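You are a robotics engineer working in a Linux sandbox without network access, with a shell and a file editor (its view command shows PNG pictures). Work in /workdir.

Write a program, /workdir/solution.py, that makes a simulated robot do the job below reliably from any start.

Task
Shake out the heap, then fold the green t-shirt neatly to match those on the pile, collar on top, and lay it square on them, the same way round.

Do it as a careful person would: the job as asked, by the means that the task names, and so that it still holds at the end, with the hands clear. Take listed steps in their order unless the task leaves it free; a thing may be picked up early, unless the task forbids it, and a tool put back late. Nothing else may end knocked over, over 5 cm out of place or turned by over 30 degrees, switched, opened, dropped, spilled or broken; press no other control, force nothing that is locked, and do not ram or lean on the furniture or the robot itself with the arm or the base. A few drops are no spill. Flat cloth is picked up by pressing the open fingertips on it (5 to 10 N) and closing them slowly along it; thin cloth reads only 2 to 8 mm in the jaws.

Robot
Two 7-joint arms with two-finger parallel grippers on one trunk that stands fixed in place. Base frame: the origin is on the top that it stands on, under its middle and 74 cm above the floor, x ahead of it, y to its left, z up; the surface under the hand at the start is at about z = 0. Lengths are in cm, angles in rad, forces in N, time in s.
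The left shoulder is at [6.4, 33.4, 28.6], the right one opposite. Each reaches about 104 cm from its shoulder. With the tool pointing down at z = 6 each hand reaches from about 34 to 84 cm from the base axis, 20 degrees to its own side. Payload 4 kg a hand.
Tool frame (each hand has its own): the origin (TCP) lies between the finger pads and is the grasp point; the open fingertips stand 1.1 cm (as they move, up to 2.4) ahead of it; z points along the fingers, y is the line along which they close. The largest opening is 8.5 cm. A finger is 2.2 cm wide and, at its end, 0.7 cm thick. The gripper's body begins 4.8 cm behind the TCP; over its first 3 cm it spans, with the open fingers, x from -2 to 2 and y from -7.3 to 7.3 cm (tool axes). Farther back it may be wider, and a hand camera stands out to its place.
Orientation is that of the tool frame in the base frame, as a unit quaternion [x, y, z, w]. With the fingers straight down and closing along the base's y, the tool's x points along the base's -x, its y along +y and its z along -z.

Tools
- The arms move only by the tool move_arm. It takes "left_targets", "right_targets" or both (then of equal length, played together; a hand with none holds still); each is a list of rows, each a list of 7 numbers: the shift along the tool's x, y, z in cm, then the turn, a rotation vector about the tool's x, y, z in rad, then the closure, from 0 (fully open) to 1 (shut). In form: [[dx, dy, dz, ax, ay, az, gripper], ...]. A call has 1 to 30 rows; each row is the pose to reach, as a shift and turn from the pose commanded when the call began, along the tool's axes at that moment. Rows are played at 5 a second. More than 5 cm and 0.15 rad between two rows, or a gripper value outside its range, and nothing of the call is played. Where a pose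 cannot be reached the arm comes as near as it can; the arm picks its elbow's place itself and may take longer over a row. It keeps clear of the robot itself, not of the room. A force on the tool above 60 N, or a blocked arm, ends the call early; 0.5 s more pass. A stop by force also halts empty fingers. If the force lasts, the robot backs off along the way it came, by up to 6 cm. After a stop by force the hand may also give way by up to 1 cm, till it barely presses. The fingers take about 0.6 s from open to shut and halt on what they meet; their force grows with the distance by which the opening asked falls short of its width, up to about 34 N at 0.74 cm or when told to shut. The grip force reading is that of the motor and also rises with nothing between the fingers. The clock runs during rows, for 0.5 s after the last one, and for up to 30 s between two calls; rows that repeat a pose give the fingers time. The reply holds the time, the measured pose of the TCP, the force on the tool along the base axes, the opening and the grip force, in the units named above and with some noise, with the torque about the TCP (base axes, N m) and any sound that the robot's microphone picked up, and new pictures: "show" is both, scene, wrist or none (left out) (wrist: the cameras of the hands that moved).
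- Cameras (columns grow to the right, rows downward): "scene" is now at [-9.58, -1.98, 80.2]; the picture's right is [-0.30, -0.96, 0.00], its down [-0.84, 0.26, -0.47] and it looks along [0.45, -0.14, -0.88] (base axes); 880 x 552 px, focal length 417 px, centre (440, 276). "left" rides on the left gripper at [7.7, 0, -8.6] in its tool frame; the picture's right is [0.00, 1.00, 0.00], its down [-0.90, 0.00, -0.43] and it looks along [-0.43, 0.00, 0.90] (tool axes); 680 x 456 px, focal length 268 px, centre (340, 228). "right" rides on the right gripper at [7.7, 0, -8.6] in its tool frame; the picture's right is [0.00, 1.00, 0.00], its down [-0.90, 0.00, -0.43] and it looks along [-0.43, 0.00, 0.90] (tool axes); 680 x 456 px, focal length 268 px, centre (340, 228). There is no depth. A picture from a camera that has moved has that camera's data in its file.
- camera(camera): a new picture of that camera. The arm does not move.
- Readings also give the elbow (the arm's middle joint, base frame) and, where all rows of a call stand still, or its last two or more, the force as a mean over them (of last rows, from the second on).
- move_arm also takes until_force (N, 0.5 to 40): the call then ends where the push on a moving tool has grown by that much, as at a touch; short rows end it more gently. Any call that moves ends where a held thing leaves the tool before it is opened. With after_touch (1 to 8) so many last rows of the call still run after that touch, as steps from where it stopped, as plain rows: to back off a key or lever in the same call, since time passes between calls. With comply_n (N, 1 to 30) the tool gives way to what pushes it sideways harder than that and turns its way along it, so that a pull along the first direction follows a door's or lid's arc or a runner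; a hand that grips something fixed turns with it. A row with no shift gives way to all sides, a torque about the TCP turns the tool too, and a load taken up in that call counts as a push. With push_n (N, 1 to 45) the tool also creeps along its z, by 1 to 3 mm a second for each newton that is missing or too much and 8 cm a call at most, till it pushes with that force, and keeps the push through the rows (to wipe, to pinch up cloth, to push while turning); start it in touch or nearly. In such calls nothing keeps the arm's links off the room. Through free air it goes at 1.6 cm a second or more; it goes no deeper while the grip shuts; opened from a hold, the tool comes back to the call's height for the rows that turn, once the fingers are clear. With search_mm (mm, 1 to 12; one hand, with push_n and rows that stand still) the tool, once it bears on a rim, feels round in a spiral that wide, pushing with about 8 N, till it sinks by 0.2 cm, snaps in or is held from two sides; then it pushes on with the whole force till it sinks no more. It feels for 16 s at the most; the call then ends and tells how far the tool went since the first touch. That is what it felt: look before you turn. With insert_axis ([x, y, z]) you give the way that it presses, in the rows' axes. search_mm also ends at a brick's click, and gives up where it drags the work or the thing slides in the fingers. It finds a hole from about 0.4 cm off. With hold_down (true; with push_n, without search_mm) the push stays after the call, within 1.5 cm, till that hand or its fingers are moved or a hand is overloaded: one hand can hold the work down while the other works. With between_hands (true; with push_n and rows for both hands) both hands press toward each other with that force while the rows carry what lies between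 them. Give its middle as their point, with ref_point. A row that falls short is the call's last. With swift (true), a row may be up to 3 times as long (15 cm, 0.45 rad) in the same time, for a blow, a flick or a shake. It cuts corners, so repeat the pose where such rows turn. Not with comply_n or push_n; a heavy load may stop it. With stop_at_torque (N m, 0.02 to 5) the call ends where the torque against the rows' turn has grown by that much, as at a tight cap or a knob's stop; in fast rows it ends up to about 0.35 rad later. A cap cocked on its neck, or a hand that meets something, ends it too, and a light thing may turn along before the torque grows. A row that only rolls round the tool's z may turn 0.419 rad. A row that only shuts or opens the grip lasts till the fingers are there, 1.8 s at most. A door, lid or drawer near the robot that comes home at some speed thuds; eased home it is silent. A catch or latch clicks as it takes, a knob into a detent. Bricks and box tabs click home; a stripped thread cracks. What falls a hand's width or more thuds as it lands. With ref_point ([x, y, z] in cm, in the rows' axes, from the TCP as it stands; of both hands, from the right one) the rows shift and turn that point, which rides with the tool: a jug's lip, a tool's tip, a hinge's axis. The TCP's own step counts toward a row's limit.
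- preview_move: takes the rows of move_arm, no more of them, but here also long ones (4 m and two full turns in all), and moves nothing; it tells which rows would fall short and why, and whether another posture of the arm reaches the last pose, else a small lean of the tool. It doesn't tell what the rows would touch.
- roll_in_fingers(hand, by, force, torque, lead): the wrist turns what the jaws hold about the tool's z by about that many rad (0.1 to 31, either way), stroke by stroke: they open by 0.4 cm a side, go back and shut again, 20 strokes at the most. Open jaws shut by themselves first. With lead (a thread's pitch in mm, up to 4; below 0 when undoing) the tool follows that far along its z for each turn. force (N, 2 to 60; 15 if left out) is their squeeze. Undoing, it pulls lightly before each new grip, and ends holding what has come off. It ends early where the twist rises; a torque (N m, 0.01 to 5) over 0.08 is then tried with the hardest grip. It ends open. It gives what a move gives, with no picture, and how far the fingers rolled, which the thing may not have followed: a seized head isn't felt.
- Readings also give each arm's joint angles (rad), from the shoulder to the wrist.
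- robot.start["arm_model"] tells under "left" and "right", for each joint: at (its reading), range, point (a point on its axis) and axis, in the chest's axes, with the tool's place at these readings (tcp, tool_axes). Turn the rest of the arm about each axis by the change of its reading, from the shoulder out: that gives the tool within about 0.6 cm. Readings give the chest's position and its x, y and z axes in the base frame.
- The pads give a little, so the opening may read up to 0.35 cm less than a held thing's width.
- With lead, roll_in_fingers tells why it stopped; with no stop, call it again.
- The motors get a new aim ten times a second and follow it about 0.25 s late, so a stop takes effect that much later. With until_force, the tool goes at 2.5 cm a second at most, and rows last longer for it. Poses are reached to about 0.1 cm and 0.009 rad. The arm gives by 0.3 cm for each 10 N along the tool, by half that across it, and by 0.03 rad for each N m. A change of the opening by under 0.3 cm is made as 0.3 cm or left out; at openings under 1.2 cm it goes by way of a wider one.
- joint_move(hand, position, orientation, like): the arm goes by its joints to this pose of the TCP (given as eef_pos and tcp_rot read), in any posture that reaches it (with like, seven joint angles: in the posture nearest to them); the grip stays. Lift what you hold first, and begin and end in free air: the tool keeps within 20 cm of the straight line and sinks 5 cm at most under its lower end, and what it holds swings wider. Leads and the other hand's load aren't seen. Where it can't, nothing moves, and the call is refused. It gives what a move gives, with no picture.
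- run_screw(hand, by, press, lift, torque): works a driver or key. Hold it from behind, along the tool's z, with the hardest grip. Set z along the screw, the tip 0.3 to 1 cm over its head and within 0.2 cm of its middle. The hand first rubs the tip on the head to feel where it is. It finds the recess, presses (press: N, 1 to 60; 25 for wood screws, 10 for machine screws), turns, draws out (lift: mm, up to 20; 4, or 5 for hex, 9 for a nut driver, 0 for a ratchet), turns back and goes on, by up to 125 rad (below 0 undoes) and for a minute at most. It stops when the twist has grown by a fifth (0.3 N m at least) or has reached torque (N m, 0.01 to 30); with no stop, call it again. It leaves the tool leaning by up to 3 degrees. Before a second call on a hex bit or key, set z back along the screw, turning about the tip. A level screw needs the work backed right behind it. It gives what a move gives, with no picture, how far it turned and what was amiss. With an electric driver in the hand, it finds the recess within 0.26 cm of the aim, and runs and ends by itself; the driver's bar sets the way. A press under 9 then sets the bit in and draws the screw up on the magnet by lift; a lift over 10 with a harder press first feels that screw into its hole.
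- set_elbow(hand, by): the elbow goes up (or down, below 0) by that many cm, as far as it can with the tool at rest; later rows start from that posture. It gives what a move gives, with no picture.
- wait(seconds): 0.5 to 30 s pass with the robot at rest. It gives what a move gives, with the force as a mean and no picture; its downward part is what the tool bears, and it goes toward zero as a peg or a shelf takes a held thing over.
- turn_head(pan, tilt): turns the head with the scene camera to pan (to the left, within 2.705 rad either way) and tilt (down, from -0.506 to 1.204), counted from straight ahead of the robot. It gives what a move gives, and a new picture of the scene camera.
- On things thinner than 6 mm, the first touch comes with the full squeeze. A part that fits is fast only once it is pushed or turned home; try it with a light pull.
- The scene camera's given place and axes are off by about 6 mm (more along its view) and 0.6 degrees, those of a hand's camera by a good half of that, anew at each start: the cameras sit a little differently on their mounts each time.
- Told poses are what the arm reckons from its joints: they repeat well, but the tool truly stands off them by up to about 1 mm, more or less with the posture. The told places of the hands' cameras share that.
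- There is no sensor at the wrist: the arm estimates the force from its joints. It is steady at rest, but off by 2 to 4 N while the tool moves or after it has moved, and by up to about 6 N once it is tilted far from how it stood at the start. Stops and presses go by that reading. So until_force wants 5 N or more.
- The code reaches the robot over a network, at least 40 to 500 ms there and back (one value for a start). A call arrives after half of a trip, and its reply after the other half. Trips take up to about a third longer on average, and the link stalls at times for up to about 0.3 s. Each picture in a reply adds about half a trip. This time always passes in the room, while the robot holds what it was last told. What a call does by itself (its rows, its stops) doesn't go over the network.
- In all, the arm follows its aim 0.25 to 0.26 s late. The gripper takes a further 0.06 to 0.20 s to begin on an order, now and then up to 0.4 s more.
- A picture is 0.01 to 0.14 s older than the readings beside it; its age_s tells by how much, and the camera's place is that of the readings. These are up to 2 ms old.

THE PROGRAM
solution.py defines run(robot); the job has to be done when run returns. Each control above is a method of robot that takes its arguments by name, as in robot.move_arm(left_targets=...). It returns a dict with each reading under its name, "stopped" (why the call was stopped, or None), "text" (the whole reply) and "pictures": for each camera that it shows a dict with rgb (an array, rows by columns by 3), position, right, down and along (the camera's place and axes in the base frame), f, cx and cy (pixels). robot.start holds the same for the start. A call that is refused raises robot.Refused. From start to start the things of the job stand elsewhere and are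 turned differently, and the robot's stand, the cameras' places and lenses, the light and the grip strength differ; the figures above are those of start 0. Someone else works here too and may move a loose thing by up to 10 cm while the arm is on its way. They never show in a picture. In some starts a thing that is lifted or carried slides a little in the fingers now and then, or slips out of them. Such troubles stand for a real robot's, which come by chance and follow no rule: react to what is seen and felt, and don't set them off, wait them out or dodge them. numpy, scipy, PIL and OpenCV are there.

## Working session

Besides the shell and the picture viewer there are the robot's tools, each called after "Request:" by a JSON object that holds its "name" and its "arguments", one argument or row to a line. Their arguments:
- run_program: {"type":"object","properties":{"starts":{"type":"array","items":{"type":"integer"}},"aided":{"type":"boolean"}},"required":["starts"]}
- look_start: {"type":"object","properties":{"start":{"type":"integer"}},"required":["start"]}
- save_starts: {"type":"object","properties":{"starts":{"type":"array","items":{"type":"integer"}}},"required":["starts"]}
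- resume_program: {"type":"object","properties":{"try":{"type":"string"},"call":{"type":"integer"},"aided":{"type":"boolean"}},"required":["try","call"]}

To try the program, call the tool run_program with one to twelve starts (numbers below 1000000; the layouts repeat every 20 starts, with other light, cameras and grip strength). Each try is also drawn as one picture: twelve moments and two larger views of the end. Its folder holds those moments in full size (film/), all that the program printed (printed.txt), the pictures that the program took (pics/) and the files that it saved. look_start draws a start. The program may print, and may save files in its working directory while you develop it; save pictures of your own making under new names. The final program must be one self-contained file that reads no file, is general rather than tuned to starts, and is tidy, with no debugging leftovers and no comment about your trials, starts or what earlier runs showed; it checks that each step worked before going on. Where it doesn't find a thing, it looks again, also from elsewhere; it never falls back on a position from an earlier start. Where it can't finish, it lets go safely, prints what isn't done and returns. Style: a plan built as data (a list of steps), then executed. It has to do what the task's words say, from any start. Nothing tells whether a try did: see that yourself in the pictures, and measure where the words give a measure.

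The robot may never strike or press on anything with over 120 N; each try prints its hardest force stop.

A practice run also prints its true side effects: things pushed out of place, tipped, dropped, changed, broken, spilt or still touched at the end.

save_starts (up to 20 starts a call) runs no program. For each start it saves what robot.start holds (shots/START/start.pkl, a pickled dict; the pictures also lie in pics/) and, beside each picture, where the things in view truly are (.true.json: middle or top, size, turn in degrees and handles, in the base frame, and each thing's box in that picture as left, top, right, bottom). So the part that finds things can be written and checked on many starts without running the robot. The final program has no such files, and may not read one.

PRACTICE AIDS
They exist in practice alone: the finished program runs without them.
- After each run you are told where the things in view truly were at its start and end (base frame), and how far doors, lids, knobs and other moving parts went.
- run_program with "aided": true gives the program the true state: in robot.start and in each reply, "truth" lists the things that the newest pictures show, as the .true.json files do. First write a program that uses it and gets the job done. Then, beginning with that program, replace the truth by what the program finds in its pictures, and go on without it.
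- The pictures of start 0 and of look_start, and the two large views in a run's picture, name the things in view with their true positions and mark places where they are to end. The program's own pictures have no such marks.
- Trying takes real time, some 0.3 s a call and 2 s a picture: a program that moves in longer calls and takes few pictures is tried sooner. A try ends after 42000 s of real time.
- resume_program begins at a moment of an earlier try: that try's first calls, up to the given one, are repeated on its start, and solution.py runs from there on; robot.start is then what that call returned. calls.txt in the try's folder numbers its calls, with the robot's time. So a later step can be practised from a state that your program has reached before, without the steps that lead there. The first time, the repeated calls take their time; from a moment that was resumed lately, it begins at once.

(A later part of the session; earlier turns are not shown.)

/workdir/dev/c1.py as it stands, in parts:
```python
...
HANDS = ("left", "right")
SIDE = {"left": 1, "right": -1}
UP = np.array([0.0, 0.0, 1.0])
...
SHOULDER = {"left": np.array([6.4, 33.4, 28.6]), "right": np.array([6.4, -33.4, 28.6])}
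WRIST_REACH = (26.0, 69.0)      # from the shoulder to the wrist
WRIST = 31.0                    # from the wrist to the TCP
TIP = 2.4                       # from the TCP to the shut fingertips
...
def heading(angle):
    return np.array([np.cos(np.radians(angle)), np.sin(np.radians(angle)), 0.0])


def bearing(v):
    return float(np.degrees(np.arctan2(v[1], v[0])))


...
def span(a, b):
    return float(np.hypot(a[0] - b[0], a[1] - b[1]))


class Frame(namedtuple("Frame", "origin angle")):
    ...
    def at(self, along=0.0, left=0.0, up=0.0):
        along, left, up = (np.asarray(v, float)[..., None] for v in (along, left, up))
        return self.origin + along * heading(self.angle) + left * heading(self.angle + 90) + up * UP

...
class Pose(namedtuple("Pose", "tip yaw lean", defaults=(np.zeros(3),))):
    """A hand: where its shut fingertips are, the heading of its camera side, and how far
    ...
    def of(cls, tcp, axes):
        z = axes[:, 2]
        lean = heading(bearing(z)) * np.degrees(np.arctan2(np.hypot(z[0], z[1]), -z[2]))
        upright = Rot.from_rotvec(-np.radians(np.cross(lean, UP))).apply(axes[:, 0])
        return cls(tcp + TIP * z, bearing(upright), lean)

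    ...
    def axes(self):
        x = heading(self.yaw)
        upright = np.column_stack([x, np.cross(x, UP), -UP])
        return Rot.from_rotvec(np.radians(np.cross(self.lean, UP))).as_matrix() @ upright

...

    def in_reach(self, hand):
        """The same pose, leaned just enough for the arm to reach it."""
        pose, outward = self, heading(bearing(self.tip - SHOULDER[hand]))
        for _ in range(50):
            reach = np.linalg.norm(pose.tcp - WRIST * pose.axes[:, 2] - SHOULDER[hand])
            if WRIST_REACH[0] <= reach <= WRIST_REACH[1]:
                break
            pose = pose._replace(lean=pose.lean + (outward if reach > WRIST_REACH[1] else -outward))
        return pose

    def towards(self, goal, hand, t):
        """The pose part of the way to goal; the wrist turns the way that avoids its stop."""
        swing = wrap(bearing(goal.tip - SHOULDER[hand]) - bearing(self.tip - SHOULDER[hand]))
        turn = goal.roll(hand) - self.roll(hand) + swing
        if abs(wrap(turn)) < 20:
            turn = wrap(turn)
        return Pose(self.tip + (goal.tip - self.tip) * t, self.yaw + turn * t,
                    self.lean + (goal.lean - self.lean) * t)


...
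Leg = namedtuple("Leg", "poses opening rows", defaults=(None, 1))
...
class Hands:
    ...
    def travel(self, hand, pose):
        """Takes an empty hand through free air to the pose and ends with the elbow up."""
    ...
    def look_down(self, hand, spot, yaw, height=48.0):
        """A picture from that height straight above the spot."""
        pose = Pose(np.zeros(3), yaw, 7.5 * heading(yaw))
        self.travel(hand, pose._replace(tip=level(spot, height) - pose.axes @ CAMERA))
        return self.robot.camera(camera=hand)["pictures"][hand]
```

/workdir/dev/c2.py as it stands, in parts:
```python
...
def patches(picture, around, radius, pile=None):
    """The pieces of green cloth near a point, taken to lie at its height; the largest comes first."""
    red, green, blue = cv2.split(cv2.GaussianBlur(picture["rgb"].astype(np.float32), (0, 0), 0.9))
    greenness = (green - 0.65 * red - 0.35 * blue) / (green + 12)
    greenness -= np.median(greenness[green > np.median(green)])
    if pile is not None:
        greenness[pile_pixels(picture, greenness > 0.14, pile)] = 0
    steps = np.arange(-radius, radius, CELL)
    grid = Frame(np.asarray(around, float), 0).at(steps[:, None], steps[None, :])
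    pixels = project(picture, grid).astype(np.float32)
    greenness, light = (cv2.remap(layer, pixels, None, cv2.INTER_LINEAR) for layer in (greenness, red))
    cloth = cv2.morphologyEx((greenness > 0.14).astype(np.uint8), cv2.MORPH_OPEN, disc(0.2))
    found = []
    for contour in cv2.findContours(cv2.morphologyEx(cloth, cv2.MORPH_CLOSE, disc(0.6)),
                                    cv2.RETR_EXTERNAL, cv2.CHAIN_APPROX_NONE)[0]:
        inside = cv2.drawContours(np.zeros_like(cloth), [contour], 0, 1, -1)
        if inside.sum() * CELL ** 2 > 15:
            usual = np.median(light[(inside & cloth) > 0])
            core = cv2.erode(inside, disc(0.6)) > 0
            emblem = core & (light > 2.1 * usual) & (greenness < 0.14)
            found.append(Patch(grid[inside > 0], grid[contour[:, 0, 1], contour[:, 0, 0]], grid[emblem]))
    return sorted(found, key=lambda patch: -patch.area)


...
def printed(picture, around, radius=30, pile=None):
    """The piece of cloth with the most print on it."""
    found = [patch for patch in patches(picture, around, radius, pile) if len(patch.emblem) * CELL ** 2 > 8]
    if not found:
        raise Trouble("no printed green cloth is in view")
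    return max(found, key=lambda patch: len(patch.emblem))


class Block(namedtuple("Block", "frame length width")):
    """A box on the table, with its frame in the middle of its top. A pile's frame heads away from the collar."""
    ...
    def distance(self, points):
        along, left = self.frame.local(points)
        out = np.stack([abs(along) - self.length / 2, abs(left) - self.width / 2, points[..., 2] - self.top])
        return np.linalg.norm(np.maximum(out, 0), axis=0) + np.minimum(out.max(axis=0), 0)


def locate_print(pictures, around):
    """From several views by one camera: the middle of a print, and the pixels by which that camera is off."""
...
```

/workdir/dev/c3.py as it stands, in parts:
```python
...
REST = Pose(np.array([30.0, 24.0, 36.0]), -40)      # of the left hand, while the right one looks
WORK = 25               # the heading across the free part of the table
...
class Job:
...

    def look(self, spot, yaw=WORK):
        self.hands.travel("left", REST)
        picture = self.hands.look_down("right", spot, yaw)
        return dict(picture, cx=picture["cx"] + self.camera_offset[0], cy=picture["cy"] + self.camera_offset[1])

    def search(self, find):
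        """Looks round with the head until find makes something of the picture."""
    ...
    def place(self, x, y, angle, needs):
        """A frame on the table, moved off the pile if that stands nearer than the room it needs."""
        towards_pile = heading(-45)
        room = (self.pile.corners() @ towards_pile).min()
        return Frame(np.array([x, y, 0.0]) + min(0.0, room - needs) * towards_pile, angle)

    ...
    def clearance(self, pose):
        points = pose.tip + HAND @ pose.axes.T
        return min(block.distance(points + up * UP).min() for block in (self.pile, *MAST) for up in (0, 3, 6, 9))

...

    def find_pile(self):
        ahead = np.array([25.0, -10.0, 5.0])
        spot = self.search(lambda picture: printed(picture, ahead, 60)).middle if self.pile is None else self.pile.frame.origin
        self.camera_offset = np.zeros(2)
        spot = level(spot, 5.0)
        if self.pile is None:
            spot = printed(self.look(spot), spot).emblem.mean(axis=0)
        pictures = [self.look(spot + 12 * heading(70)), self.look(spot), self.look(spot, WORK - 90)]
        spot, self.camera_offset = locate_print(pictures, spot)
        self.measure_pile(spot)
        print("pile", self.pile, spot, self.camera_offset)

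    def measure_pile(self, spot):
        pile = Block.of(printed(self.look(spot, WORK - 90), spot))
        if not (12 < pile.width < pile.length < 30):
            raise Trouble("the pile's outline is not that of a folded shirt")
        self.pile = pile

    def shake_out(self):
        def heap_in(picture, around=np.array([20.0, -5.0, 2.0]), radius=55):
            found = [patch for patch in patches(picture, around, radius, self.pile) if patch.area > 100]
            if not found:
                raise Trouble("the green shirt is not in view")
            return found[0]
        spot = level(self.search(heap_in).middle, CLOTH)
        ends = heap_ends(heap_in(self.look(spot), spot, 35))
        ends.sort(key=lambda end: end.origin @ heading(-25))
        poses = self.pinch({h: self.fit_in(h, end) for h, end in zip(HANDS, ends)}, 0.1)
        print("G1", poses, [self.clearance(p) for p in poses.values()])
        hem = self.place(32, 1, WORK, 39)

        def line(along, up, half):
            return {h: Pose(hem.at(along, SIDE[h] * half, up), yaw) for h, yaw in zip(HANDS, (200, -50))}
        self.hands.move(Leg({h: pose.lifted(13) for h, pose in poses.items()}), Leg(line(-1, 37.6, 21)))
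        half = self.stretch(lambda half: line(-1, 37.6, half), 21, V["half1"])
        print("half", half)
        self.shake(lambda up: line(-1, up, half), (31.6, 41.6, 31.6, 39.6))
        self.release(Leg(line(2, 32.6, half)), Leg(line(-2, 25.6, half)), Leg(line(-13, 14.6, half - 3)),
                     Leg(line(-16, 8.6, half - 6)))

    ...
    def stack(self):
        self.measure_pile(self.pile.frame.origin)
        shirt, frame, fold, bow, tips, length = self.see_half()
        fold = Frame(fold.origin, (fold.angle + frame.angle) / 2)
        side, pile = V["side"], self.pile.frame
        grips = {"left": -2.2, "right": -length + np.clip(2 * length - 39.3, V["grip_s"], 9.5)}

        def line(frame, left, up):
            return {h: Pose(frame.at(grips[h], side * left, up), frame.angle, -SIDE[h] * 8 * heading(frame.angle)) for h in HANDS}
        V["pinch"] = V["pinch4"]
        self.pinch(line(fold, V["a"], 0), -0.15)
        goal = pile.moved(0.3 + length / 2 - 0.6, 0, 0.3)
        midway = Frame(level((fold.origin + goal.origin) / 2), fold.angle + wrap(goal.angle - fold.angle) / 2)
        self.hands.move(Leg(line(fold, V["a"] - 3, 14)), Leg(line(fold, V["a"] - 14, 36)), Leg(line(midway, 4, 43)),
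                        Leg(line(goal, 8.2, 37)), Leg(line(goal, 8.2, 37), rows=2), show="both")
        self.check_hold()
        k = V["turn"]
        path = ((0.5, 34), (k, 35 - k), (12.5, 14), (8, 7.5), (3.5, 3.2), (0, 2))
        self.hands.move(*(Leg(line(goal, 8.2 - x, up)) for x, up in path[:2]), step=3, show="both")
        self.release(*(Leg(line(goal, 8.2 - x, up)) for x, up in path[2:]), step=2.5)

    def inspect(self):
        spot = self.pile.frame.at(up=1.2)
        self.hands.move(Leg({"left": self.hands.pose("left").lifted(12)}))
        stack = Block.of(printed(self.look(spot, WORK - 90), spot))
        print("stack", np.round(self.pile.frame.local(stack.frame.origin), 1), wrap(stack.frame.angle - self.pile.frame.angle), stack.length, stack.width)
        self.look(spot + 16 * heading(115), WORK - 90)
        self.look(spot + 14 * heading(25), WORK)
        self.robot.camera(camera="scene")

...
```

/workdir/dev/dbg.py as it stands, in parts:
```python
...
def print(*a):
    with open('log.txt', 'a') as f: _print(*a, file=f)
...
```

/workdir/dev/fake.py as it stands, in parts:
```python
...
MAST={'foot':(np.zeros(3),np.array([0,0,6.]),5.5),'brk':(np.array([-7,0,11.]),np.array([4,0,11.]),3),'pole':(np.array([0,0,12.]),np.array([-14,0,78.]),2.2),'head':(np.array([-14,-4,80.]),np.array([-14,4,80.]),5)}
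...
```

```bash
cd /workdir/dev; python3 - <<'E'
s=open('c1.py').read()
s=s.replace('''WRIST = 31.0 ''','''FOREARM = 31.4
ELBOW = {"left": (-20.0, 37.0), "right": (-3.0, 42.0)}      # its hindmost place, outward and up from the shoulder
WRIST = 31.0 ''')
a=s.index("    def in_reach("); b=s.index("    def towards(")
s=s[:a]+'''    def in_reach(self, hand):
        """The same pose, leaned just enough for the arm to reach it without swinging its elbow back."""
        pose, outward = self, heading(bearing(self.tip - SHOULDER[hand]))
        for _ in range(55):
            wrist = pose.tcp - WRIST * pose.axes[:, 2] - SHOULDER[hand]
            if np.linalg.norm(wrist) > WRIST_REACH[1]:
                pose = pose._replace(lean=pose.lean + outward)
            elif np.linalg.norm(wrist) < WRIST_REACH[0] or span((np.hypot(*wrist[:2]), wrist[2]), ELBOW[hand]) < FOREARM:
                pose = pose._replace(lean=pose.lean - outward)
            else:
                break
        return pose

'''+s[b:]
open('c1.py','w').write(s)
s=open('c3.py').read()
s=s.replace('''    def look(self, spot, yaw=WORK):
        self.hands.travel("left", REST)
        picture = self.hands.look_down("right", spot, yaw)
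''','''    def look(self, spot, roll=None):
        """A picture from above; it is widest across the working heading, unless the wrist's roll is given."""
        self.hands.travel("left", REST)
        picture = self.hands.look_down("right", spot, WORK if roll is None else bearing(spot - SHOULDER["right"]) + roll)
''')
a=s.index("    def find_pile("); b=s.index("        if not (12 <")
s=s[:a]+'''    def find_pile(self):
        spot = self.search(lambda picture: printed(picture, np.array([25.0, -10.0, 5.0]), 60)).emblem.mean(axis=0)
        self.camera_offset = np.zeros(2)
        pictures = [self.look(spot + 12 * heading(100), -70), self.look(spot, -150), self.look(spot, -70)]
        spot, self.camera_offset = locate_print(pictures, spot)
        self.measure_pile(spot)
        print("pile", self.pile, spot, self.camera_offset)

    def measure_pile(self, spot):
        pile = Block.of(printed(self.look(spot, -70), spot))
'''+s[b:]
s=s.replace("heap_in(self.look(spot), spot, 35)","heap_in(self.look(spot, -135), spot, 35)")
s=s.replace('''            return {h: Pose(frame.at(grips[h], side * left, up), frame.angle, -SIDE[h] * 8 * heading(frame.angle)) for h in HANDS}
''','''            ahead = heading(frame.angle)
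            right = Pose(frame.at(grips["right"], side * left, up), frame.angle, 7 * ahead).in_reach("right")
            return {"left": Pose(frame.at(grips["left"], side * left, up), frame.angle, (right.lean @ ahead - 15) * ahead),
                    "right": right}
''')
s=s.replace("self.look(spot, WORK - 90), spot))","self.look(spot, -70), spot))").replace("self.look(spot + 16 * heading(115), WORK - 90)","self.look(spot + 16 * heading(115), -90)").replace("self.look(spot + 14 * heading(25), WORK)","self.look(spot + 14 * heading(25), -70)")
s=s.replace("Leg(line(midway, 4, 43))","Leg(line(midway, 4, 41))").replace("Leg(line(goal, 8.2, 37)), Leg(line(goal, 8.2, 37), rows=2)","Leg(line(goal, 9.2, 35.5)), Leg(line(goal, 9.2, 35.5), rows=2)")
open('c3.py','w').write(s)
E
cat > dry.sh <<'E'
python3 fake.py "$@" 2>&1 | awk '/^#/{c=$1" "$2; next} /^=====|FAILED|Error|Trouble|File/{print} /^G1/{print} /^    !/{print c, $0}' | cut -c1-330
E
cat c1.py c2.py c3.py dbg.py r1.py > ../solution.py; sh dry.sh 0 1 2 3 5 6 7 9 10 11 12 13 14 15 16 17 18 19
```

```text
===== 0
G1 {'left': Pose(tip=array([ 13.01, -15.77,   0.05]), yaw=177.5882984585804, lean=array([ 7.99, -0.34, -0.  ])), 'right': Pose(tip=array([ 33.64, -18.48,   0.05]), yaw=3.520676416541889, lean=array([-7.98, -0.49, -0.  ]))} [5.902531360702272, 1.9865387076992715]
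#63 stack     ! row 8/9 gap 1.2 rightlink-endwall
===== 1
#2 find_pile/look/travel     ! gap -0.9 rightlink-endwall
G1 {'left': Pose(tip=array([ 16.28, -10.02,   0.05]), yaw=183.54733981940672, lean=array([ 7.98,  0.49, -0.  ])), 'right': Pose(tip=array([ 37.16, -10.74,   0.05]), yaw=8.582291032295466, lean=array([-7.91, -1.19, -0.  ]))} [3.196603374181347, 1.7068566733238124]
#63 stack     ! row 8/9 gap 1.9 rightlink-endwall
===== 2
G1 {'left': Pose(tip=array([ 12.02, -10.34,   0.05]), yaw=177.78655508193614, lean=array([ 7.99, -0.31, -0.  ])), 'right': Pose(tip=array([ 31.37, -18.24,   0.05]), yaw=-11.13576262176639, lean=array([-7.85,  1.55, -0.  ]))} [2.1487799009012116, 1.7668606887473302]
#62 stack     ! row 12/18 gap 2.0 Lwrist-Rcam
#65 stack/release     ! row 6/7 gap 1.6 Lwrist-Rcam
#66 inspect     ! row 0/3 gap 1.6 Lwrist-Rcam
===== 3
G1 {'left': Pose(tip=array([16.79, -1.42,  0.05]), yaw=134.7605517466165, lean=array([ 5.63, -5.68, -0.  ])), 'right': Pose(tip=array([ 33.84, -13.4 ,   0.05]), yaw=-23.866533284314052, lean=array([-7.32,  3.24, -0.  ]))} [1.9224184849490598, 1.6036843849543103]
#62 stack     ! row 14/20 gap 1.6 Lwrist-Rcam
===== 5
G1 {'left': Pose(tip=array([  6.35, -14.46,   0.05]), yaw=-170.41038535895063, lean=array([ 7.89,  1.33, -0.  ])), 'right': Pose(tip=array([ 27.26, -12.76,   0.05]), yaw=15.816134933890314, lean=array([-7.7 , -2.18, -0.  ]))} [2.6895040650817514, 4.20093496113526]
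===== 6
#15 shake_out/pinch/travel     ! gap 1.9 Lvis-Rupper
#18 shake_out/pinch     ! row 1/13 gap 1.9 Lfore-Rupper
G1 {'left': Pose(tip=array([ 12.84, -18.6 ,   0.05]), yaw=-164.36588505501715, lean=array([ 7.7 ,  2.16, -0.  ])), 'right': Pose(tip=array([ 33.45, -14.74,   0.05]), yaw=21.644602097390553, lean=array([-7.44, -2.95, -0.  ]))} [8.306141919177962, 3.162870461218536]
#19 shake_out     ! row 2/14 gap 1.8 Lfore-Rupper
#65 stack/release     ! row 6/7 gap 1.6 Lwrist-Rcam
#66 inspect     ! row 0/3 gap 1.8 Lwrist-Rcam
===== 7
#18 shake_out/pinch     ! row 11/13 gap 0.8 leftcam-brk
G1 {'left': Pose(tip=array([17.45, -8.02,  0.05]), yaw=153.01882476061962, lean=array([ 7.13, -3.63, -0.  ])), 'right': Pose(tip=array([ 37.49, -14.08,   0.05]), yaw=-5.599977855050241, lean=array([-7.96,  0.78, -0.  ]))} [1.3694254776235901, 2.3606117491896947]
#63 stack     ! row 8/9 gap 0.0 rightlink-endwall
#64 stack/release     ! row 0/12 gap 1.1 rightlink-endwall
===== 9
G1 {'left': Pose(tip=array([ 13.53, -15.74,   0.05]), yaw=182.9452590361338, lean=array([ 7.99,  0.41, -0.  ])), 'right': Pose(tip=array([ 34.46, -16.47,  -0.1 ]), yaw=-35.841519263737915, lean=array([ 0., -0.,  0.]))} [6.053238502098609, 1.0909002812171913]
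===== 10
#2 find_pile/look/travel     ! gap 0.7 rightupper-backwall
FAILED shake_out Traceback (most recent call last):
  File "/workdir/solution.py", line 721, in run
  File "/workdir/solution.py", line 570, in shake_out
  File "/workdir/solution.py", line 567, in heap_in
    raise Trouble("the green shirt is not in view")
solution.Trouble: the green shirt is not in view
===== 11
#2 find_pile/look/travel     ! gap 1.4 rightlink-endwall
G1 {'left': Pose(tip=array([ 18.17, -15.2 ,   0.05]), yaw=-168.11519031012568, lean=array([ 7.83,  1.65, -0.  ])), 'right': Pose(tip=array([ 38.91, -12.67,   0.05]), yaw=18.085963242573094, lean=array([-7.6 , -2.48, -0.  ]))} [9.134927639360805, 3.7114254685729513]
#62 stack     ! row 21/24 gap 1.1 rightlink-endwall
===== 12
G1 {'left': Pose(tip=array([ 15.94, -11.77,   0.05]), yaw=-171.395192557427, lean=array([ 7.91,  1.2 , -0.  ])), 'right': Pose(tip=array([ 36.87, -10.56,   0.05]), yaw=44.07209498260095, lean=array([-5.75, -5.56, -0.  ]))} [5.585180263403596, 1.4453306405042667]
#62 stack     ! row 11/19 gap 2.0 Lwrist-Rcam
===== 13
G1 {'left': Pose(tip=array([ 10.67, -11.99,   0.05]), yaw=165.82034381797925, lean=array([ 7.76, -1.96, -0.  ])), 'right': Pose(tip=array([ 30.33, -18.95,   0.05]), yaw=-8.75548570101284, lean=array([-7.91,  1.22, -0.  ]))} [1.8952137408632321, 1.7707344932181064]
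#65 stack/release     ! row 6/7 gap 1.9 Lwrist-Rcam
===== 14
G1 {'left': Pose(tip=array([ 14.26, -15.93,   0.05]), yaw=-164.2496680820535, lean=array([ 7.7 ,  2.17, -0.  ])), 'right': Pose(tip=array([ 34.76, -11.74,   0.05]), yaw=23.48413659389739, lean=array([-7.34, -3.19, -0.  ]))} [6.595356476041576, 4.161983853128275]
#62 stack     ! row 13/20 gap 1.8 Lwrist-Rcam
#65 stack/release     ! row 6/7 gap 1.9 rightupper-backwall
#66 inspect     ! row 0/3 gap 1.9 rightupper-backwall
#67 inspect/look/travel     ! gap 1.9 rightupper-backwall
===== 15
G1 {'left': Pose(tip=array([ 14.07, -14.76,   0.05]), yaw=-169.47885700451005, lean=array([ 7.87,  1.46, -0.  ])), 'right': Pose(tip=array([ 34.83, -12.4 ,   0.05]), yaw=-26.413622560977473, lean=array([ 7.16, -3.56,  0.  ]))} [5.597249556786589, 1.1460455838070374]
#62 stack     ! row 13/18 gap 1.9 Lwrist-Rcam
===== 16
#2 find_pile/look/travel     ! gap -0.6 rightlink-endwall
#18 shake_out/pinch     ! row 4/13 gap 1.4 leftcam-brk
G1 {'left': Pose(tip=array([17.96, -4.56, -0.1 ]), yaw=162.1700789332029, lean=array([-0.,  0.,  0.])), 'right': Pose(tip=array([ 37.12, -12.67,  -0.1 ]), yaw=-42.02619252754893, lean=array([ 0., -0.,  0.]))} [1.348282679837962, 0.06853008135612093]
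#65 stack/release     ! row 6/7 gap 1.8 Lwrist-Rcam
#66 inspect     ! row 0/3 gap 1.8 Lwrist-Rcam
===== 17
FAILED shake_out Traceback (most recent call last):
  File "/workdir/solution.py", line 721, in run
  File "/workdir/solution.py", line 570, in shake_out
  File "/workdir/solution.py", line 567, in heap_in
    raise Trouble("the green shirt is not in view")
solution.Trouble: the green shirt is not in view
===== 18
G1 {'left': Pose(tip=array([14.84, -6.02,  0.05]), yaw=-156.61592044222334, lean=array([ 7.34,  3.18, -0.  ])), 'right': Pose(tip=array([35.78, -4.54,  0.05]), yaw=15.809254509357938, lean=array([-7.7 , -2.18, -0.  ]))} [2.1192386570789763, 5.735160143690184]
===== 19
#18 shake_out/pinch     ! row 4/13 gap 0.5 leftcam-brk
G1 {'left': Pose(tip=array([11.12,  0.32,  0.2 ]), yaw=133.1366645950586, lean=array([-10.94,  11.68,   0.  ])), 'right': Pose(tip=array([ 27.89, -12.11,   0.05]), yaw=-25.190056710082693, lean=array([-7.24,  3.4 , -0.  ]))} [0.6158027897070184, 1.3146561252069393]
#22 shake_out/release     ! row 4/10 gap 0.3 leftlink-ownbase
#58 stack/pinch/travel     ! gap 0.6 Lwrist-Rcam
#61 stack/pinch     ! row 5/13 gap 0.3 Lwrist-Rcam
#62 stack     ! row 20/23 gap -2.1 Lfore-Rwrist
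#63 stack     ! row 0/9 gap -1.4 Lfore-Rwrist
#64 stack/release     ! row 11/12 gap 0.7 Lwrist-Rcam
#65 stack/release     ! row 0/7 gap 0.7 Lwrist-Rcam
#66 inspect     ! row 0/3 gap 0.6 Lwrist-Rcam
FAILED inspect Traceback (most recent call last):
  File "/workdir/solution.py", line 721, in run
  File "/workdir/solution.py", line 670, in inspect
  File "/workdir/solution.py", line 331, in printed
    raise Trouble("no printed green cloth is in view")
solution.Trouble: no printed green cloth is in view
```

```bash
cd /workdir/dev; python3 - <<'E'
s=open('c2.py').read()
s=s.replace("green > np.median(green)","green >= np.median(green)")
open('c2.py','w').write(s)
s=open('c3.py').read()
s=s.replace("min(0.0, room - needs)","np.clip(room - needs, -6, 0)")
s=s.replace('''        return min(block.distance(points + up * UP).min() for block in (self.pile, *MAST) for up in (0, 3, 6, 9))''','''        return min(block.distance(points + up * UP).min() - (block is not self.pile)
                   for block in (self.pile, *MAST) for up in (0, 3, 6, 9))''')
s=s.replace('''        def line(frame, left, up):
            ahead = heading(frame.angle)
            right = Pose(frame.at(grips["right"], side * left, up), frame.angle, 7 * ahead).in_reach("right")
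            return {"left": Pose(frame.at(grips["left"], side * left, up), frame.angle, (right.lean @ ahead - 15) * ahead),
                    "right": right}
''','''        def line(frame, left, up):
            ahead, across = heading(frame.angle), heading(frame.angle - 90) * np.clip(-2.2 * side * left, 0, 20)
            right = Pose(frame.at(grips["right"], side * left, up), frame.angle, 7 * ahead + across).in_reach("right")
            return {"right": right, "left": Pose(frame.at(grips["left"], side * left, up), frame.angle,
                                                 (right.lean @ ahead - 17) * ahead + across)}
''')
open('c3.py','w').write(s)
E
cat c1.py c2.py c3.py dbg.py r1.py > ../solution.py; python3 fake.py 19 | grep -A3 -E "^#(5[7-9]|6[0-6])" | cut -c1-200; sh dry.sh 0 1 2 3 5 6 7 9 10 11 12 13 14 15 16 17 18 | sed -e 's/Pose(tip=array//g; s/lean=array//g'
```

```text
#57 stack/pinch/travel joint_move rows=0 t=124.6 real=2  
    r p=[30.84, -22.25, 21.64] F=[0.0, 0.0, 0.0] w=3.5 g=0.0 q=[0.35, 0.01, 0.0, 2.17, -0.06, 0.93, 0.47]
#58 stack/pinch/travel joint_move rows=0 t=127.6 real=2  
    l p=[39.6, -13.31, 21.75] F=[0.0, 0.0, 0.0] w=3.5 g=0.1 q=[0.8, 0.68, 0.0, 1.2, -0.27, 1.27, -1.51]
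    ! gap 0.9 Lwrist-Rcam
#59 stack/pinch camera rows= t=128.1 real=2 
#60 stack/pinch camera rows= t=128.6 real=2 
#61 stack/pinch move_arm rows=13 t=132.0 real=2  
    l p=[39.6, -13.31, 5.75] F=[0.0, 0.0, 0.0] w=0.4 g=0.1 q=[0.79, 0.87, -0.03, 1.39, -0.3, 0.9, -1.4] 
    r p=[30.84, -22.26, 5.63] F=[0.0, 0.0, 0.0] w=0.4 g=0.0 q=[0.33, 0.43, -0.03, 2.43, -0.13, 0.26, 0.56]
    ! row 0/13 gap 0.9 Lwrist-Rcam
#62 stack move_arm rows=23 t=137.4 real=2  
    l p=[35.29, -0.44, 44.15] F=[0.0, 0.0, 0.0] w=0.4 g=0.1 q=[0.74, 0.49, -0.18, 0.8, 0.03, 2.02, -0.3] 
    r p=[24.91, 6.56, 44.17] F=[0.0, 0.0, 0.0] w=0.4 g=0.0 q=[0.88, 0.39, -0.57, 1.01, 0.33, 1.84, -1.93]
    ! row 20/23 gap -1.9 Lfore-Rwrist
#63 stack move_arm rows=9 t=140.0 real=2  
    l p=[25.4, -15.1, 26.0] F=[0.0, 0.0, 0.0] w=0.4 g=0.1 q=[0.79, 0.57, -0.29, 1.34, -0.25, 1.27, -0.37] 
    r p=[15.03, -8.11, 26.02] F=[0.0, 0.0, 0.0] w=0.4 g=0.0 q=[0.78, 0.29, -0.6, 1.8, 0.14, 1.47, -2.02]
    ! row 0/9 gap -1.2 Lfore-Rwrist
#64 stack/release move_arm rows=12 t=143.2 real=2  
    l p=[34.73, -1.28, 10.65] F=[0.0, 0.0, 0.0] w=0.4 g=0.1 q=[0.75, 0.68, -0.14, 1.61, 0.04, 1.03, -0.3] 
    r p=[24.35, 5.73, 10.67] F=[0.0, 0.0, 0.0] w=0.4 g=0.0 q=[0.9, 0.61, -0.45, 1.82, 0.49, 0.86, -2.23]
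    ! row 0/12 gap 1.2 Lwrist-Rcam
#65 stack/release move_arm rows=7 t=145.4 real=3  
    l p=[34.74, -1.27, 25.65] F=[0.0, 0.0, 0.0] w=3.5 g=0.1 q=[0.75, 0.5, -0.15, 1.38, 0.02, 1.43, -0.3] 
    r p=[24.35, 5.73, 25.66] F=[0.0, 0.0, 0.0] w=3.5 g=0.0 q=[0.83, 0.41, -0.55, 1.59, 0.34, 1.26, -2.05]
    ! row 6/7 gap 0.8 Lfore-Rfore
#66 inspect move_arm rows=3 t=146.8 real=3  
    l p=[34.74, -1.27, 37.65] F=[0.0, 0.0, 0.0] w=3.5 g=0.1 q=[0.76, 0.46, -0.15, 1.05, 0.01, 1.8, -0.3]
    ! row 0/3 gap 1.0 Lwrist-Rcam
#67 inspect/look/travel joint_move rows=0 t=149.8 real=3  
===== 0
G1 {'left': ([ 12.83, -15.65,   0.05]), yaw=177.45877578719484, ([ 7.99, -0.35, -0.  ])), 'right': ([ 33.64, -18.49,   0.05]), yaw=3.1124266748732667, ([-7.99, -0.43, -0.  ]))} [4.702885496499745, 1.9533680743539574]
===== 1
#2 find_pile/look/travel     ! gap -0.9 rightlink-endwall
G1 {'left': ([16.24, -9.92,  0.05]), yaw=183.0332718871603, ([ 7.99,  0.42, -0.  ])), 'right': ([ 37.28, -10.52,   0.05]), yaw=9.775045398376708, ([-7.88, -1.36, -0.  ]))} [1.9982150965311654, 1.5898759424571165]
===== 2
G1 {'left': ([ 12.14, -10.13,   0.05]), yaw=176.57446149536074, ([ 7.99, -0.48, -0.  ])), 'right': ([ 31.37, -18.4 ,   0.05]), yaw=-12.01306317484256, ([-7.82,  1.67, -0.  ]))} [0.9836332441348326, 1.883895959737229]
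#65 stack/release     ! row 6/7 gap 1.9 Lwrist-Rcam
#66 inspect     ! row 0/3 gap 2.0 Lwrist-Rcam
===== 3
G1 {'left': ([16.77, -1.4 ,  0.05]), yaw=134.7412529414844, ([ 5.63, -5.68, -0.  ])), 'right': ([ 33.85, -13.52,   0.05]), yaw=-24.400000373189343, ([-7.29,  3.3 , -0.  ]))} [0.9295763515862214, 1.6549291279508753]
#62 stack     ! row 14/20 gap 1.8 Lwrist-Rcam
#63 stack     ! row 5/9 gap 1.1 rightupper-backwall
===== 5
G1 {'left': ([  6.35, -14.44,   0.05]), yaw=-170.42467835237096, ([ 7.89,  1.33, -0.  ])), 'right': ([ 27.3 , -12.64,   0.05]), yaw=16.342439465889946, ([-7.68, -2.25, -0.  ]))} [1.6686046265384116, 4.239218857523721]
===== 6
#15 shake_out/pinch/travel     ! gap 1.7 Lvis-Rupper
#18 shake_out/pinch     ! row 1/13 gap 1.8 Lfore-Rupper
G1 {'left': ([ 12.82, -18.68,   0.05]), yaw=-164.04514475739515, ([ 7.69,  2.2 , -0.  ])), 'right': ([ 33.34, -14.5 ,   0.05]), yaw=23.1947770751011, ([-7.35, -3.15, -0.  ]))} [7.394107784670624, 3.4838418185250695]
#19 shake_out     ! row 2/14 gap 1.6 Lfore-Rupper
#65 stack/release     ! row 6/7 gap 2.0 Lwrist-Rcam
#66 inspect     ! row 2/3 gap 2.0 Lfing-Rcam
===== 7
G1 {'left': ([17.44, -7.87,  0.05]), yaw=197.31096142913466, ([ 7.64,  2.38, -0.  ])), 'right': ([ 37.52, -14.11,   0.05]), yaw=-5.715004369082713, ([-7.96,  0.8 , -0.  ]))} [2.817108835470836, 2.5037728023485633]
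===== 9
G1 {'left': ([ 13.42, -15.69,   0.05]), yaw=182.85621907412897, ([ 7.99,  0.4 , -0.  ])), 'right': ([ 34.48, -16.58,  -0.1 ]), yaw=-36.6049419653689, ([ 0., -0.,  0.]))} [4.939375278944075, 1.031174991464182]
===== 10
#2 find_pile/look/travel     ! gap 0.7 rightupper-backwall
#15 shake_out/pinch/travel     ! gap -0.5 leftcam-pole
#18 shake_out/pinch     ! row 11/13 gap -2.8 leftwrist-brk
G1 {'left': ([ 7.96, -3.26,  0.05]), yaw=181.25006780786472, ([ 8.  ,  0.17, -0.  ])), 'right': ([ 25.39, -14.79,   0.05]), yaw=-22.160826103401618, ([-7.41,  3.02, -0.  ]))} [-3.097416513322548, 5.586979204212794]
#19 shake_out     ! row 0/11 gap -1.2 leftcam-pole
===== 11
#2 find_pile/look/travel     ! gap 1.4 rightlink-endwall
G1 {'left': ([ 18.01, -15.01,   0.05]), yaw=-169.19622808244813, ([ 7.86,  1.5 , -0.  ])), 'right': ([ 38.92, -12.67,   0.05]), yaw=18.083932846415326, ([-7.6 , -2.48, -0.  ]))} [7.95916275109256, 3.6708059615912934]
===== 12
G1 {'left': ([ 15.95, -11.68,   0.05]), yaw=187.8766784125783, ([ 7.92,  1.1 , -0.  ])), 'right': ([ 36.93, -10.33,   0.05]), yaw=45.560417769903054, ([-5.6 , -5.71, -0.  ]))} [4.575683928794634, 1.6473799747724591]
===== 13
G1 {'left': ([ 10.65, -11.87,   0.05]), yaw=180.3407345772988, ([ 8.  ,  0.05, -0.  ])), 'right': ([ 30.35, -18.93,   0.05]), yaw=-8.729349802883373, ([-7.91,  1.21, -0.  ]))} [1.0213483141396469, 1.7281292632976992]
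===== 14
G1 {'left': ([ 14.27, -15.94,   0.05]), yaw=-164.15543413497502, ([ 7.7 ,  2.18, -0.  ])), 'right': ([ 34.92, -11.89,   0.05]), yaw=22.47435598740988, ([-7.39, -3.06, -0.  ]))} [5.6087936785139325, 4.0497373984645995]
#63 stack     ! row 5/9 gap 1.4 rightupper-backwall
===== 15
G1 {'left': ([ 14.04, -14.84,   0.05]), yaw=-169.0104230507324, ([ 7.85,  1.53, -0.  ])), 'right': ([ 34.94, -12.65,  -0.1 ]), yaw=-27.960737459443457, ([ 0., -0.,  0.]))} [4.622096064845011, 0.2636785927789454]
===== 16
#2 find_pile/look/travel     ! gap -0.6 rightlink-endwall
G1 {'left': ([18.07, -4.37,  0.05]), yaw=130.93501347059288, ([ 5.24, -6.04, -0.  ])), 'right': ([ 37.32, -12.55,  -0.1 ]), yaw=-40.84431575430792, ([ 0., -0.,  0.]))} [1.279989955578058, -0.06287786620887026]
===== 17
G1 {'left': ([14.52,  0.63,  0.35]), yaw=163.61472425442884, ([-23.03,   6.77,   0.  ])), 'right': ([33.86, -7.24,  0.05]), yaw=-11.866179776262072, ([-7.83,  1.65, -0.  ]))} [1.1709622728846814, 5.504332316614284]
===== 18
G1 {'left': ([15.01, -6.29,  0.05]), yaw=-155.2186563015852, ([ 7.26,  3.35, -0.  ])), 'right': ([35.82, -4.41,  0.05]), yaw=16.546690163503527, ([-7.67, -2.28, -0.  ]))} [1.4409854492663463, 5.892362524643534]
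```

```bash
cd /workdir/dev; ls -la; wc -l c1.py c2.py c3.py dbg.py r1.py; cat c1.py
```

```text
total 124
drwxr-xr-x 2 agent agent  4096 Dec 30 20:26 .
drwxr-xr-x 7 agent agent  4096 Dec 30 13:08 ..
-rw-r--r-- 1 agent agent 10827 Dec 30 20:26 c1.py
-rw-r--r-- 1 agent agent  9196 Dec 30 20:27 c2.py
-rw-r--r-- 1 agent agent 13398 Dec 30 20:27 c3.py
-rw-r--r-- 1 agent agent  3753 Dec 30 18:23 common.py
-rw-r--r-- 1 agent agent  1478 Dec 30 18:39 dbg.py
-rw-r--r-- 1 agent agent   147 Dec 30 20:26 dry.sh
-rw-r--r-- 1 agent agent  5968 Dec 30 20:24 fake.py
-rw-r--r-- 1 agent agent  1711 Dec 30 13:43 kin.py
-rw-r--r-- 1 agent agent  7578 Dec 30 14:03 lib0.py
-rw-r--r-- 1 agent agent   603 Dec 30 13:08 p1.py
-rw-r--r-- 1 agent agent  1415 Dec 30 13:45 p2.py
-rw-r--r-- 1 agent agent  2305 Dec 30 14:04 p3.py
-rw-r--r-- 1 agent agent  6506 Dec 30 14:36 p4.py
-rw-r--r-- 1 agent agent  1800 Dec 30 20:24 r1.py
-rw-r--r-- 1 agent agent   664 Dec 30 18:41 s1.py
-rw-r--r-- 1 agent agent   819 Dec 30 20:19 t.py
-rw-r--r-- 1 agent agent   892 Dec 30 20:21 t2.py
-rw-r--r-- 1 agent agent   527 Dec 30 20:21 t3.py
-rw-r--r-- 1 agent agent  2292 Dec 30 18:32 z2d.py
  243 c1.py
  184 c2.py
  251 c3.py
   25 dbg.py
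   23 r1.py
  726 total
"""Shake out a t-shirt, fold it like those on the pile and lay it on them.

Every stage is a pinch with both hands, a lift that lets the cloth hang flat, and a laying path.
A path that turns back half way leaves a fold, with the part laid first underneath.
Lengths are in cm and angles in degrees; a heading is counted from the base's x towards its y.
"""
from collections import namedtuple

import cv2
import numpy as np
from scipy.ndimage import gaussian_filter1d
from scipy.optimize import least_squares
from scipy.spatial.transform import Rotation as Rot

HANDS = ("left", "right")
SIDE = {"left": 1, "right": -1}
UP = np.array([0.0, 0.0, 1.0])

# The robot.
SHOULDER = {"left": np.array([6.4, 33.4, 28.6]), "right": np.array([6.4, -33.4, 28.6])}
WRIST_REACH = (26.0, 69.0)      # from the shoulder to the wrist
FOREARM = 31.4
ELBOW = {"left": (-20.0, 37.0), "right": (-3.0, 42.0)}      # its hindmost place, outward and up from the shoulder
WRIST = 31.0                    # from the wrist to the TCP
TIP = 2.4                       # from the TCP to the shut fingertips
OPENING = 8.5
CAMERA = np.array([7.7, 0.0, -8.6 - TIP])       # from the fingertips, in the tool's axes


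class Trouble(Exception):
    """A step did not work; the text says what was seen or felt."""


# ---------------------------------------------------------------- geometry

def heading(angle):
    return np.array([np.cos(np.radians(angle)), np.sin(np.radians(angle)), 0.0])


def bearing(v):
    return float(np.degrees(np.arctan2(v[1], v[0])))


def wrap(angle):
    return (angle + 180) % 360 - 180


def level(p, z=0.0):
    return np.array([p[0], p[1], z], float)


def span(a, b):
    return float(np.hypot(a[0] - b[0], a[1] - b[1]))


class Frame(namedtuple("Frame", "origin angle")):
    """A place and a heading; at() counts along the heading, to its left and upward."""

    def at(self, along=0.0, left=0.0, up=0.0):
        along, left, up = (np.asarray(v, float)[..., None] for v in (along, left, up))
        return self.origin + along * heading(self.angle) + left * heading(self.angle + 90) + up * UP

    def moved(self, along=0.0, left=0.0, up=0.0):
        return Frame(self.at(along, left, up), self.angle)

    def turned(self, angle):
        return Frame(self.origin, self.angle + angle)

    def local(self, p):
        d = np.asarray(p) - self.origin
        return d @ heading(self.angle), d @ heading(self.angle + 90)


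class Pose(namedtuple("Pose", "tip yaw lean", defaults=(np.zeros(3),))):
    """A hand: where its shut fingertips are, the heading of its camera side, and how far
    (the length of lean) and which way its fingers point off straight down."""

    @classmethod
    def of(cls, tcp, axes):
        z = axes[:, 2]
        lean = heading(bearing(z)) * np.degrees(np.arctan2(np.hypot(z[0], z[1]), -z[2]))
        upright = Rot.from_rotvec(-np.radians(np.cross(lean, UP))).apply(axes[:, 0])
        return cls(tcp + TIP * z, bearing(upright), lean)

    @property
    def axes(self):
        x = heading(self.yaw)
        upright = np.column_stack([x, np.cross(x, UP), -UP])
        return Rot.from_rotvec(np.radians(np.cross(self.lean, UP))).as_matrix() @ upright

    @property
    def tcp(self):
        return self.tip - TIP * self.axes[:, 2]

    def lifted(self, height):
        return self._replace(tip=self.tip + height * UP)

    def roll(self, hand):
        """The wrist's turn from its middle position."""
        return wrap(self.yaw - bearing(self.tip - SHOULDER[hand]))

    def in_reach(self, hand):
        """The same pose, leaned just enough for the arm to reach it without swinging its elbow back."""
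        pose, outward = self, heading(bearing(self.tip - SHOULDER[hand]))
        for _ in range(55):
            wrist = pose.tcp - WRIST * pose.axes[:, 2] - SHOULDER[hand]
            if np.linalg.norm(wrist) > WRIST_REACH[1]:
                pose = pose._replace(lean=pose.lean + outward)
            elif np.linalg.norm(wrist) < WRIST_REACH[0] or span((np.hypot(*wrist[:2]), wrist[2]), ELBOW[hand]) < FOREARM:
                pose = pose._replace(lean=pose.lean - outward)
            else:
                break
        return pose

    def towards(self, goal, hand, t):
        """The pose part of the way to goal; the wrist turns the way that avoids its stop."""
        swing = wrap(bearing(goal.tip - SHOULDER[hand]) - bearing(self.tip - SHOULDER[hand]))
        turn = goal.roll(hand) - self.roll(hand) + swing
        if abs(wrap(turn)) < 20:
            turn = wrap(turn)
        return Pose(self.tip + (goal.tip - self.tip) * t, self.yaw + turn * t,
                    self.lean + (goal.lean - self.lean) * t)


class Arm:
    """Kinematics of one arm, to name its elbow-up posture for a pose."""

    def __init__(self, start, hand):
        model, chest = start["arm_model"][hand], np.array(start["chest position"])
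        self.hand, self.zero, self.range = hand, np.array(model["at"]), np.array(model["range"])
        self.points, self.axes = np.array(model["point"]) + chest, np.array(model["axis"])
        self.tcp, self.tool = np.array(model["tcp"]) + chest, Rot.from_matrix(np.array(model["tool_axes"]).T)

    def forward(self, q):
        turn, shift, points, axes = Rot.identity(), np.zeros(3), [], []
        for point, axis, angle in zip(self.points, self.axes, q - self.zero):
            points.append(turn.apply(point) + shift)
            axes.append(turn.apply(axis))
            joint = Rot.from_rotvec(axis * angle)
            shift, turn = shift + turn.apply(point - joint.apply(point)), turn * joint
        return turn.apply(self.tcp) + shift, turn * self.tool, np.array(points), np.array(axes)

    def posture(self, pose):
        side, goal = SIDE[self.hand], Rot.from_matrix(pose.axes)
        outward = bearing(pose.tcp - WRIST * pose.axes[:, 2] - SHOULDER[self.hand])
        q = np.array([-side * np.radians(outward), 0.5, 0, 1.5, 0, 1.1, 0])
        tcp, tool, _, _ = self.forward(q)
        q[6] = -side * np.radians(wrap(pose.yaw - Pose.of(tcp, tool.as_matrix()).yaw))
        for _ in range(25):
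            tcp, tool, points, axes = self.forward(q)
            error = np.r_[(pose.tcp - tcp) / 100, 0.3 * (goal * tool.inv()).as_rotvec()]
            jacobian = np.vstack([np.cross(axes, (tcp - points) / 100).T, 0.3 * axes.T])
            jacobian[:, 2] = 0
            step = jacobian.T @ np.linalg.solve(jacobian @ jacobian.T + 1e-4 * np.eye(6), error)
            q = np.clip(q + step * 0.3 / max(0.3, np.abs(step).max()), *self.range.T)
        return q


# ---------------------------------------------------------------- motion

Leg = namedtuple("Leg", "poses opening rows", defaults=(None, 1))
Leg.__doc__ = "A straight piece of a move: goals by hand, the opening at its end, its least number of rows."


class Hands:
    """Moves both hands along legs and keeps the newest readings."""

    def __init__(self, robot):
        self.robot, self.readings = robot, robot.start
        self.opening = {h: OPENING * float(robot.start[h + "_width"] > 1.5) for h in HANDS}

    def pose(self, hand):
        axes = Rot.from_quat(self.readings[hand + "_tcp_rot"]).as_matrix()
        return Pose.of(np.array(self.readings[hand + "_eef_pos"], float), axes)

    def raised(self, height, hands=HANDS):
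        """The present poses, moved up to that height if they are lower."""
        poses = {h: self.pose(h) for h in hands}
        return {h: p._replace(tip=level(p.tip, max(height, p.tip[2]))) for h, p in poses.items()}

    def empty(self, hands=HANDS):
        return [h for h in hands if self.readings[h + "_width"] < 0.08]

    def rows(self, legs, step, turn):
        hands = list(legs[0].poses)
        now = {h: (self.pose(h), self.opening[h]) for h in hands}
        rows = []
        for leg in legs:
            goal = {h: (leg.poses[h].in_reach(h), now[h][1] if leg.opening is None else leg.opening) for h in hands}
            count = leg.rows
            for h in hands:
                way = [now[h][0].towards(goal[h][0], h, t) for t in np.linspace(0, 1, 7)]
                for a, b in zip(way, way[1:]):
                    angle = np.degrees(Rot.from_matrix(a.axes.T @ b.axes).magnitude())
                    count = max(count, int(np.ceil(6 * max(np.linalg.norm(b.tcp - a.tcp) / step, angle / turn))))
            for t in np.arange(1, count + 1) / count:
                rows.append({h: (now[h][0].towards(goal[h][0], h, t), now[h][1] + (goal[h][1] - now[h][1]) * t)
                             for h in hands})
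            now = goal
        return rows

    def move(self, *legs, step=4.6, swift=False, show=None, **options):
        """Plays the legs, step cm a row at most; returns the pictures asked for."""
        rows = self.rows(legs, 11 if swift else step, 18 if swift else 7.8)
        for first in range(0, len(rows), 30):
            part, targets = rows[first:first + 30], {}
            for h in part[0]:
                here = self.pose(h)
                targets[h + "_targets"] = [
                    [*(here.axes.T @ (pose.tcp - here.tcp)).tolist(),
                     *Rot.from_matrix(here.axes.T @ pose.axes).as_rotvec().tolist(),
                     float(np.clip(1 - opening / OPENING, 0, 1))] for pose, opening in (row[h] for row in part)]
                self.opening[h] = part[-1][h][1]
            if swift:
                options["swift"] = True
            if show and first + 30 >= len(rows):
                options["show"] = show
            self.readings = self.robot.move_arm(**targets, **options)
            if self.readings["stopped"]:
                if "until_force" in options:
                    break
                raise Trouble(self.readings["stopped"])
        return self.readings.get("pictures", {})

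    def travel(self, hand, pose):
        """Takes an empty hand through free air to the pose and ends with the elbow up."""
        pose, here = pose.in_reach(hand), self.pose(hand)
        if np.linalg.norm(pose.tip - here.tip) < 0.5 and np.allclose(pose.axes, here.axes, atol=0.03):
            return
        try:
            self.readings = self.robot.joint_move(
                hand=hand, position=pose.tcp.tolist(), orientation=Rot.from_matrix(pose.axes).as_quat().tolist(),
                like=Arm(self.robot.start, hand).posture(pose).tolist())
        except self.robot.Refused:
            self.move(Leg({hand: pose}))
        if self.readings["stopped"]:
            raise Trouble(self.readings["stopped"])

    def look_down(self, hand, spot, yaw, height=48.0):
        """A picture from that height straight above the spot."""
        pose = Pose(np.zeros(3), yaw, 7.5 * heading(yaw))
        self.travel(hand, pose._replace(tip=level(spot, height) - pose.axes @ CAMERA))
        return self.robot.camera(camera=hand)["pictures"][hand]
```

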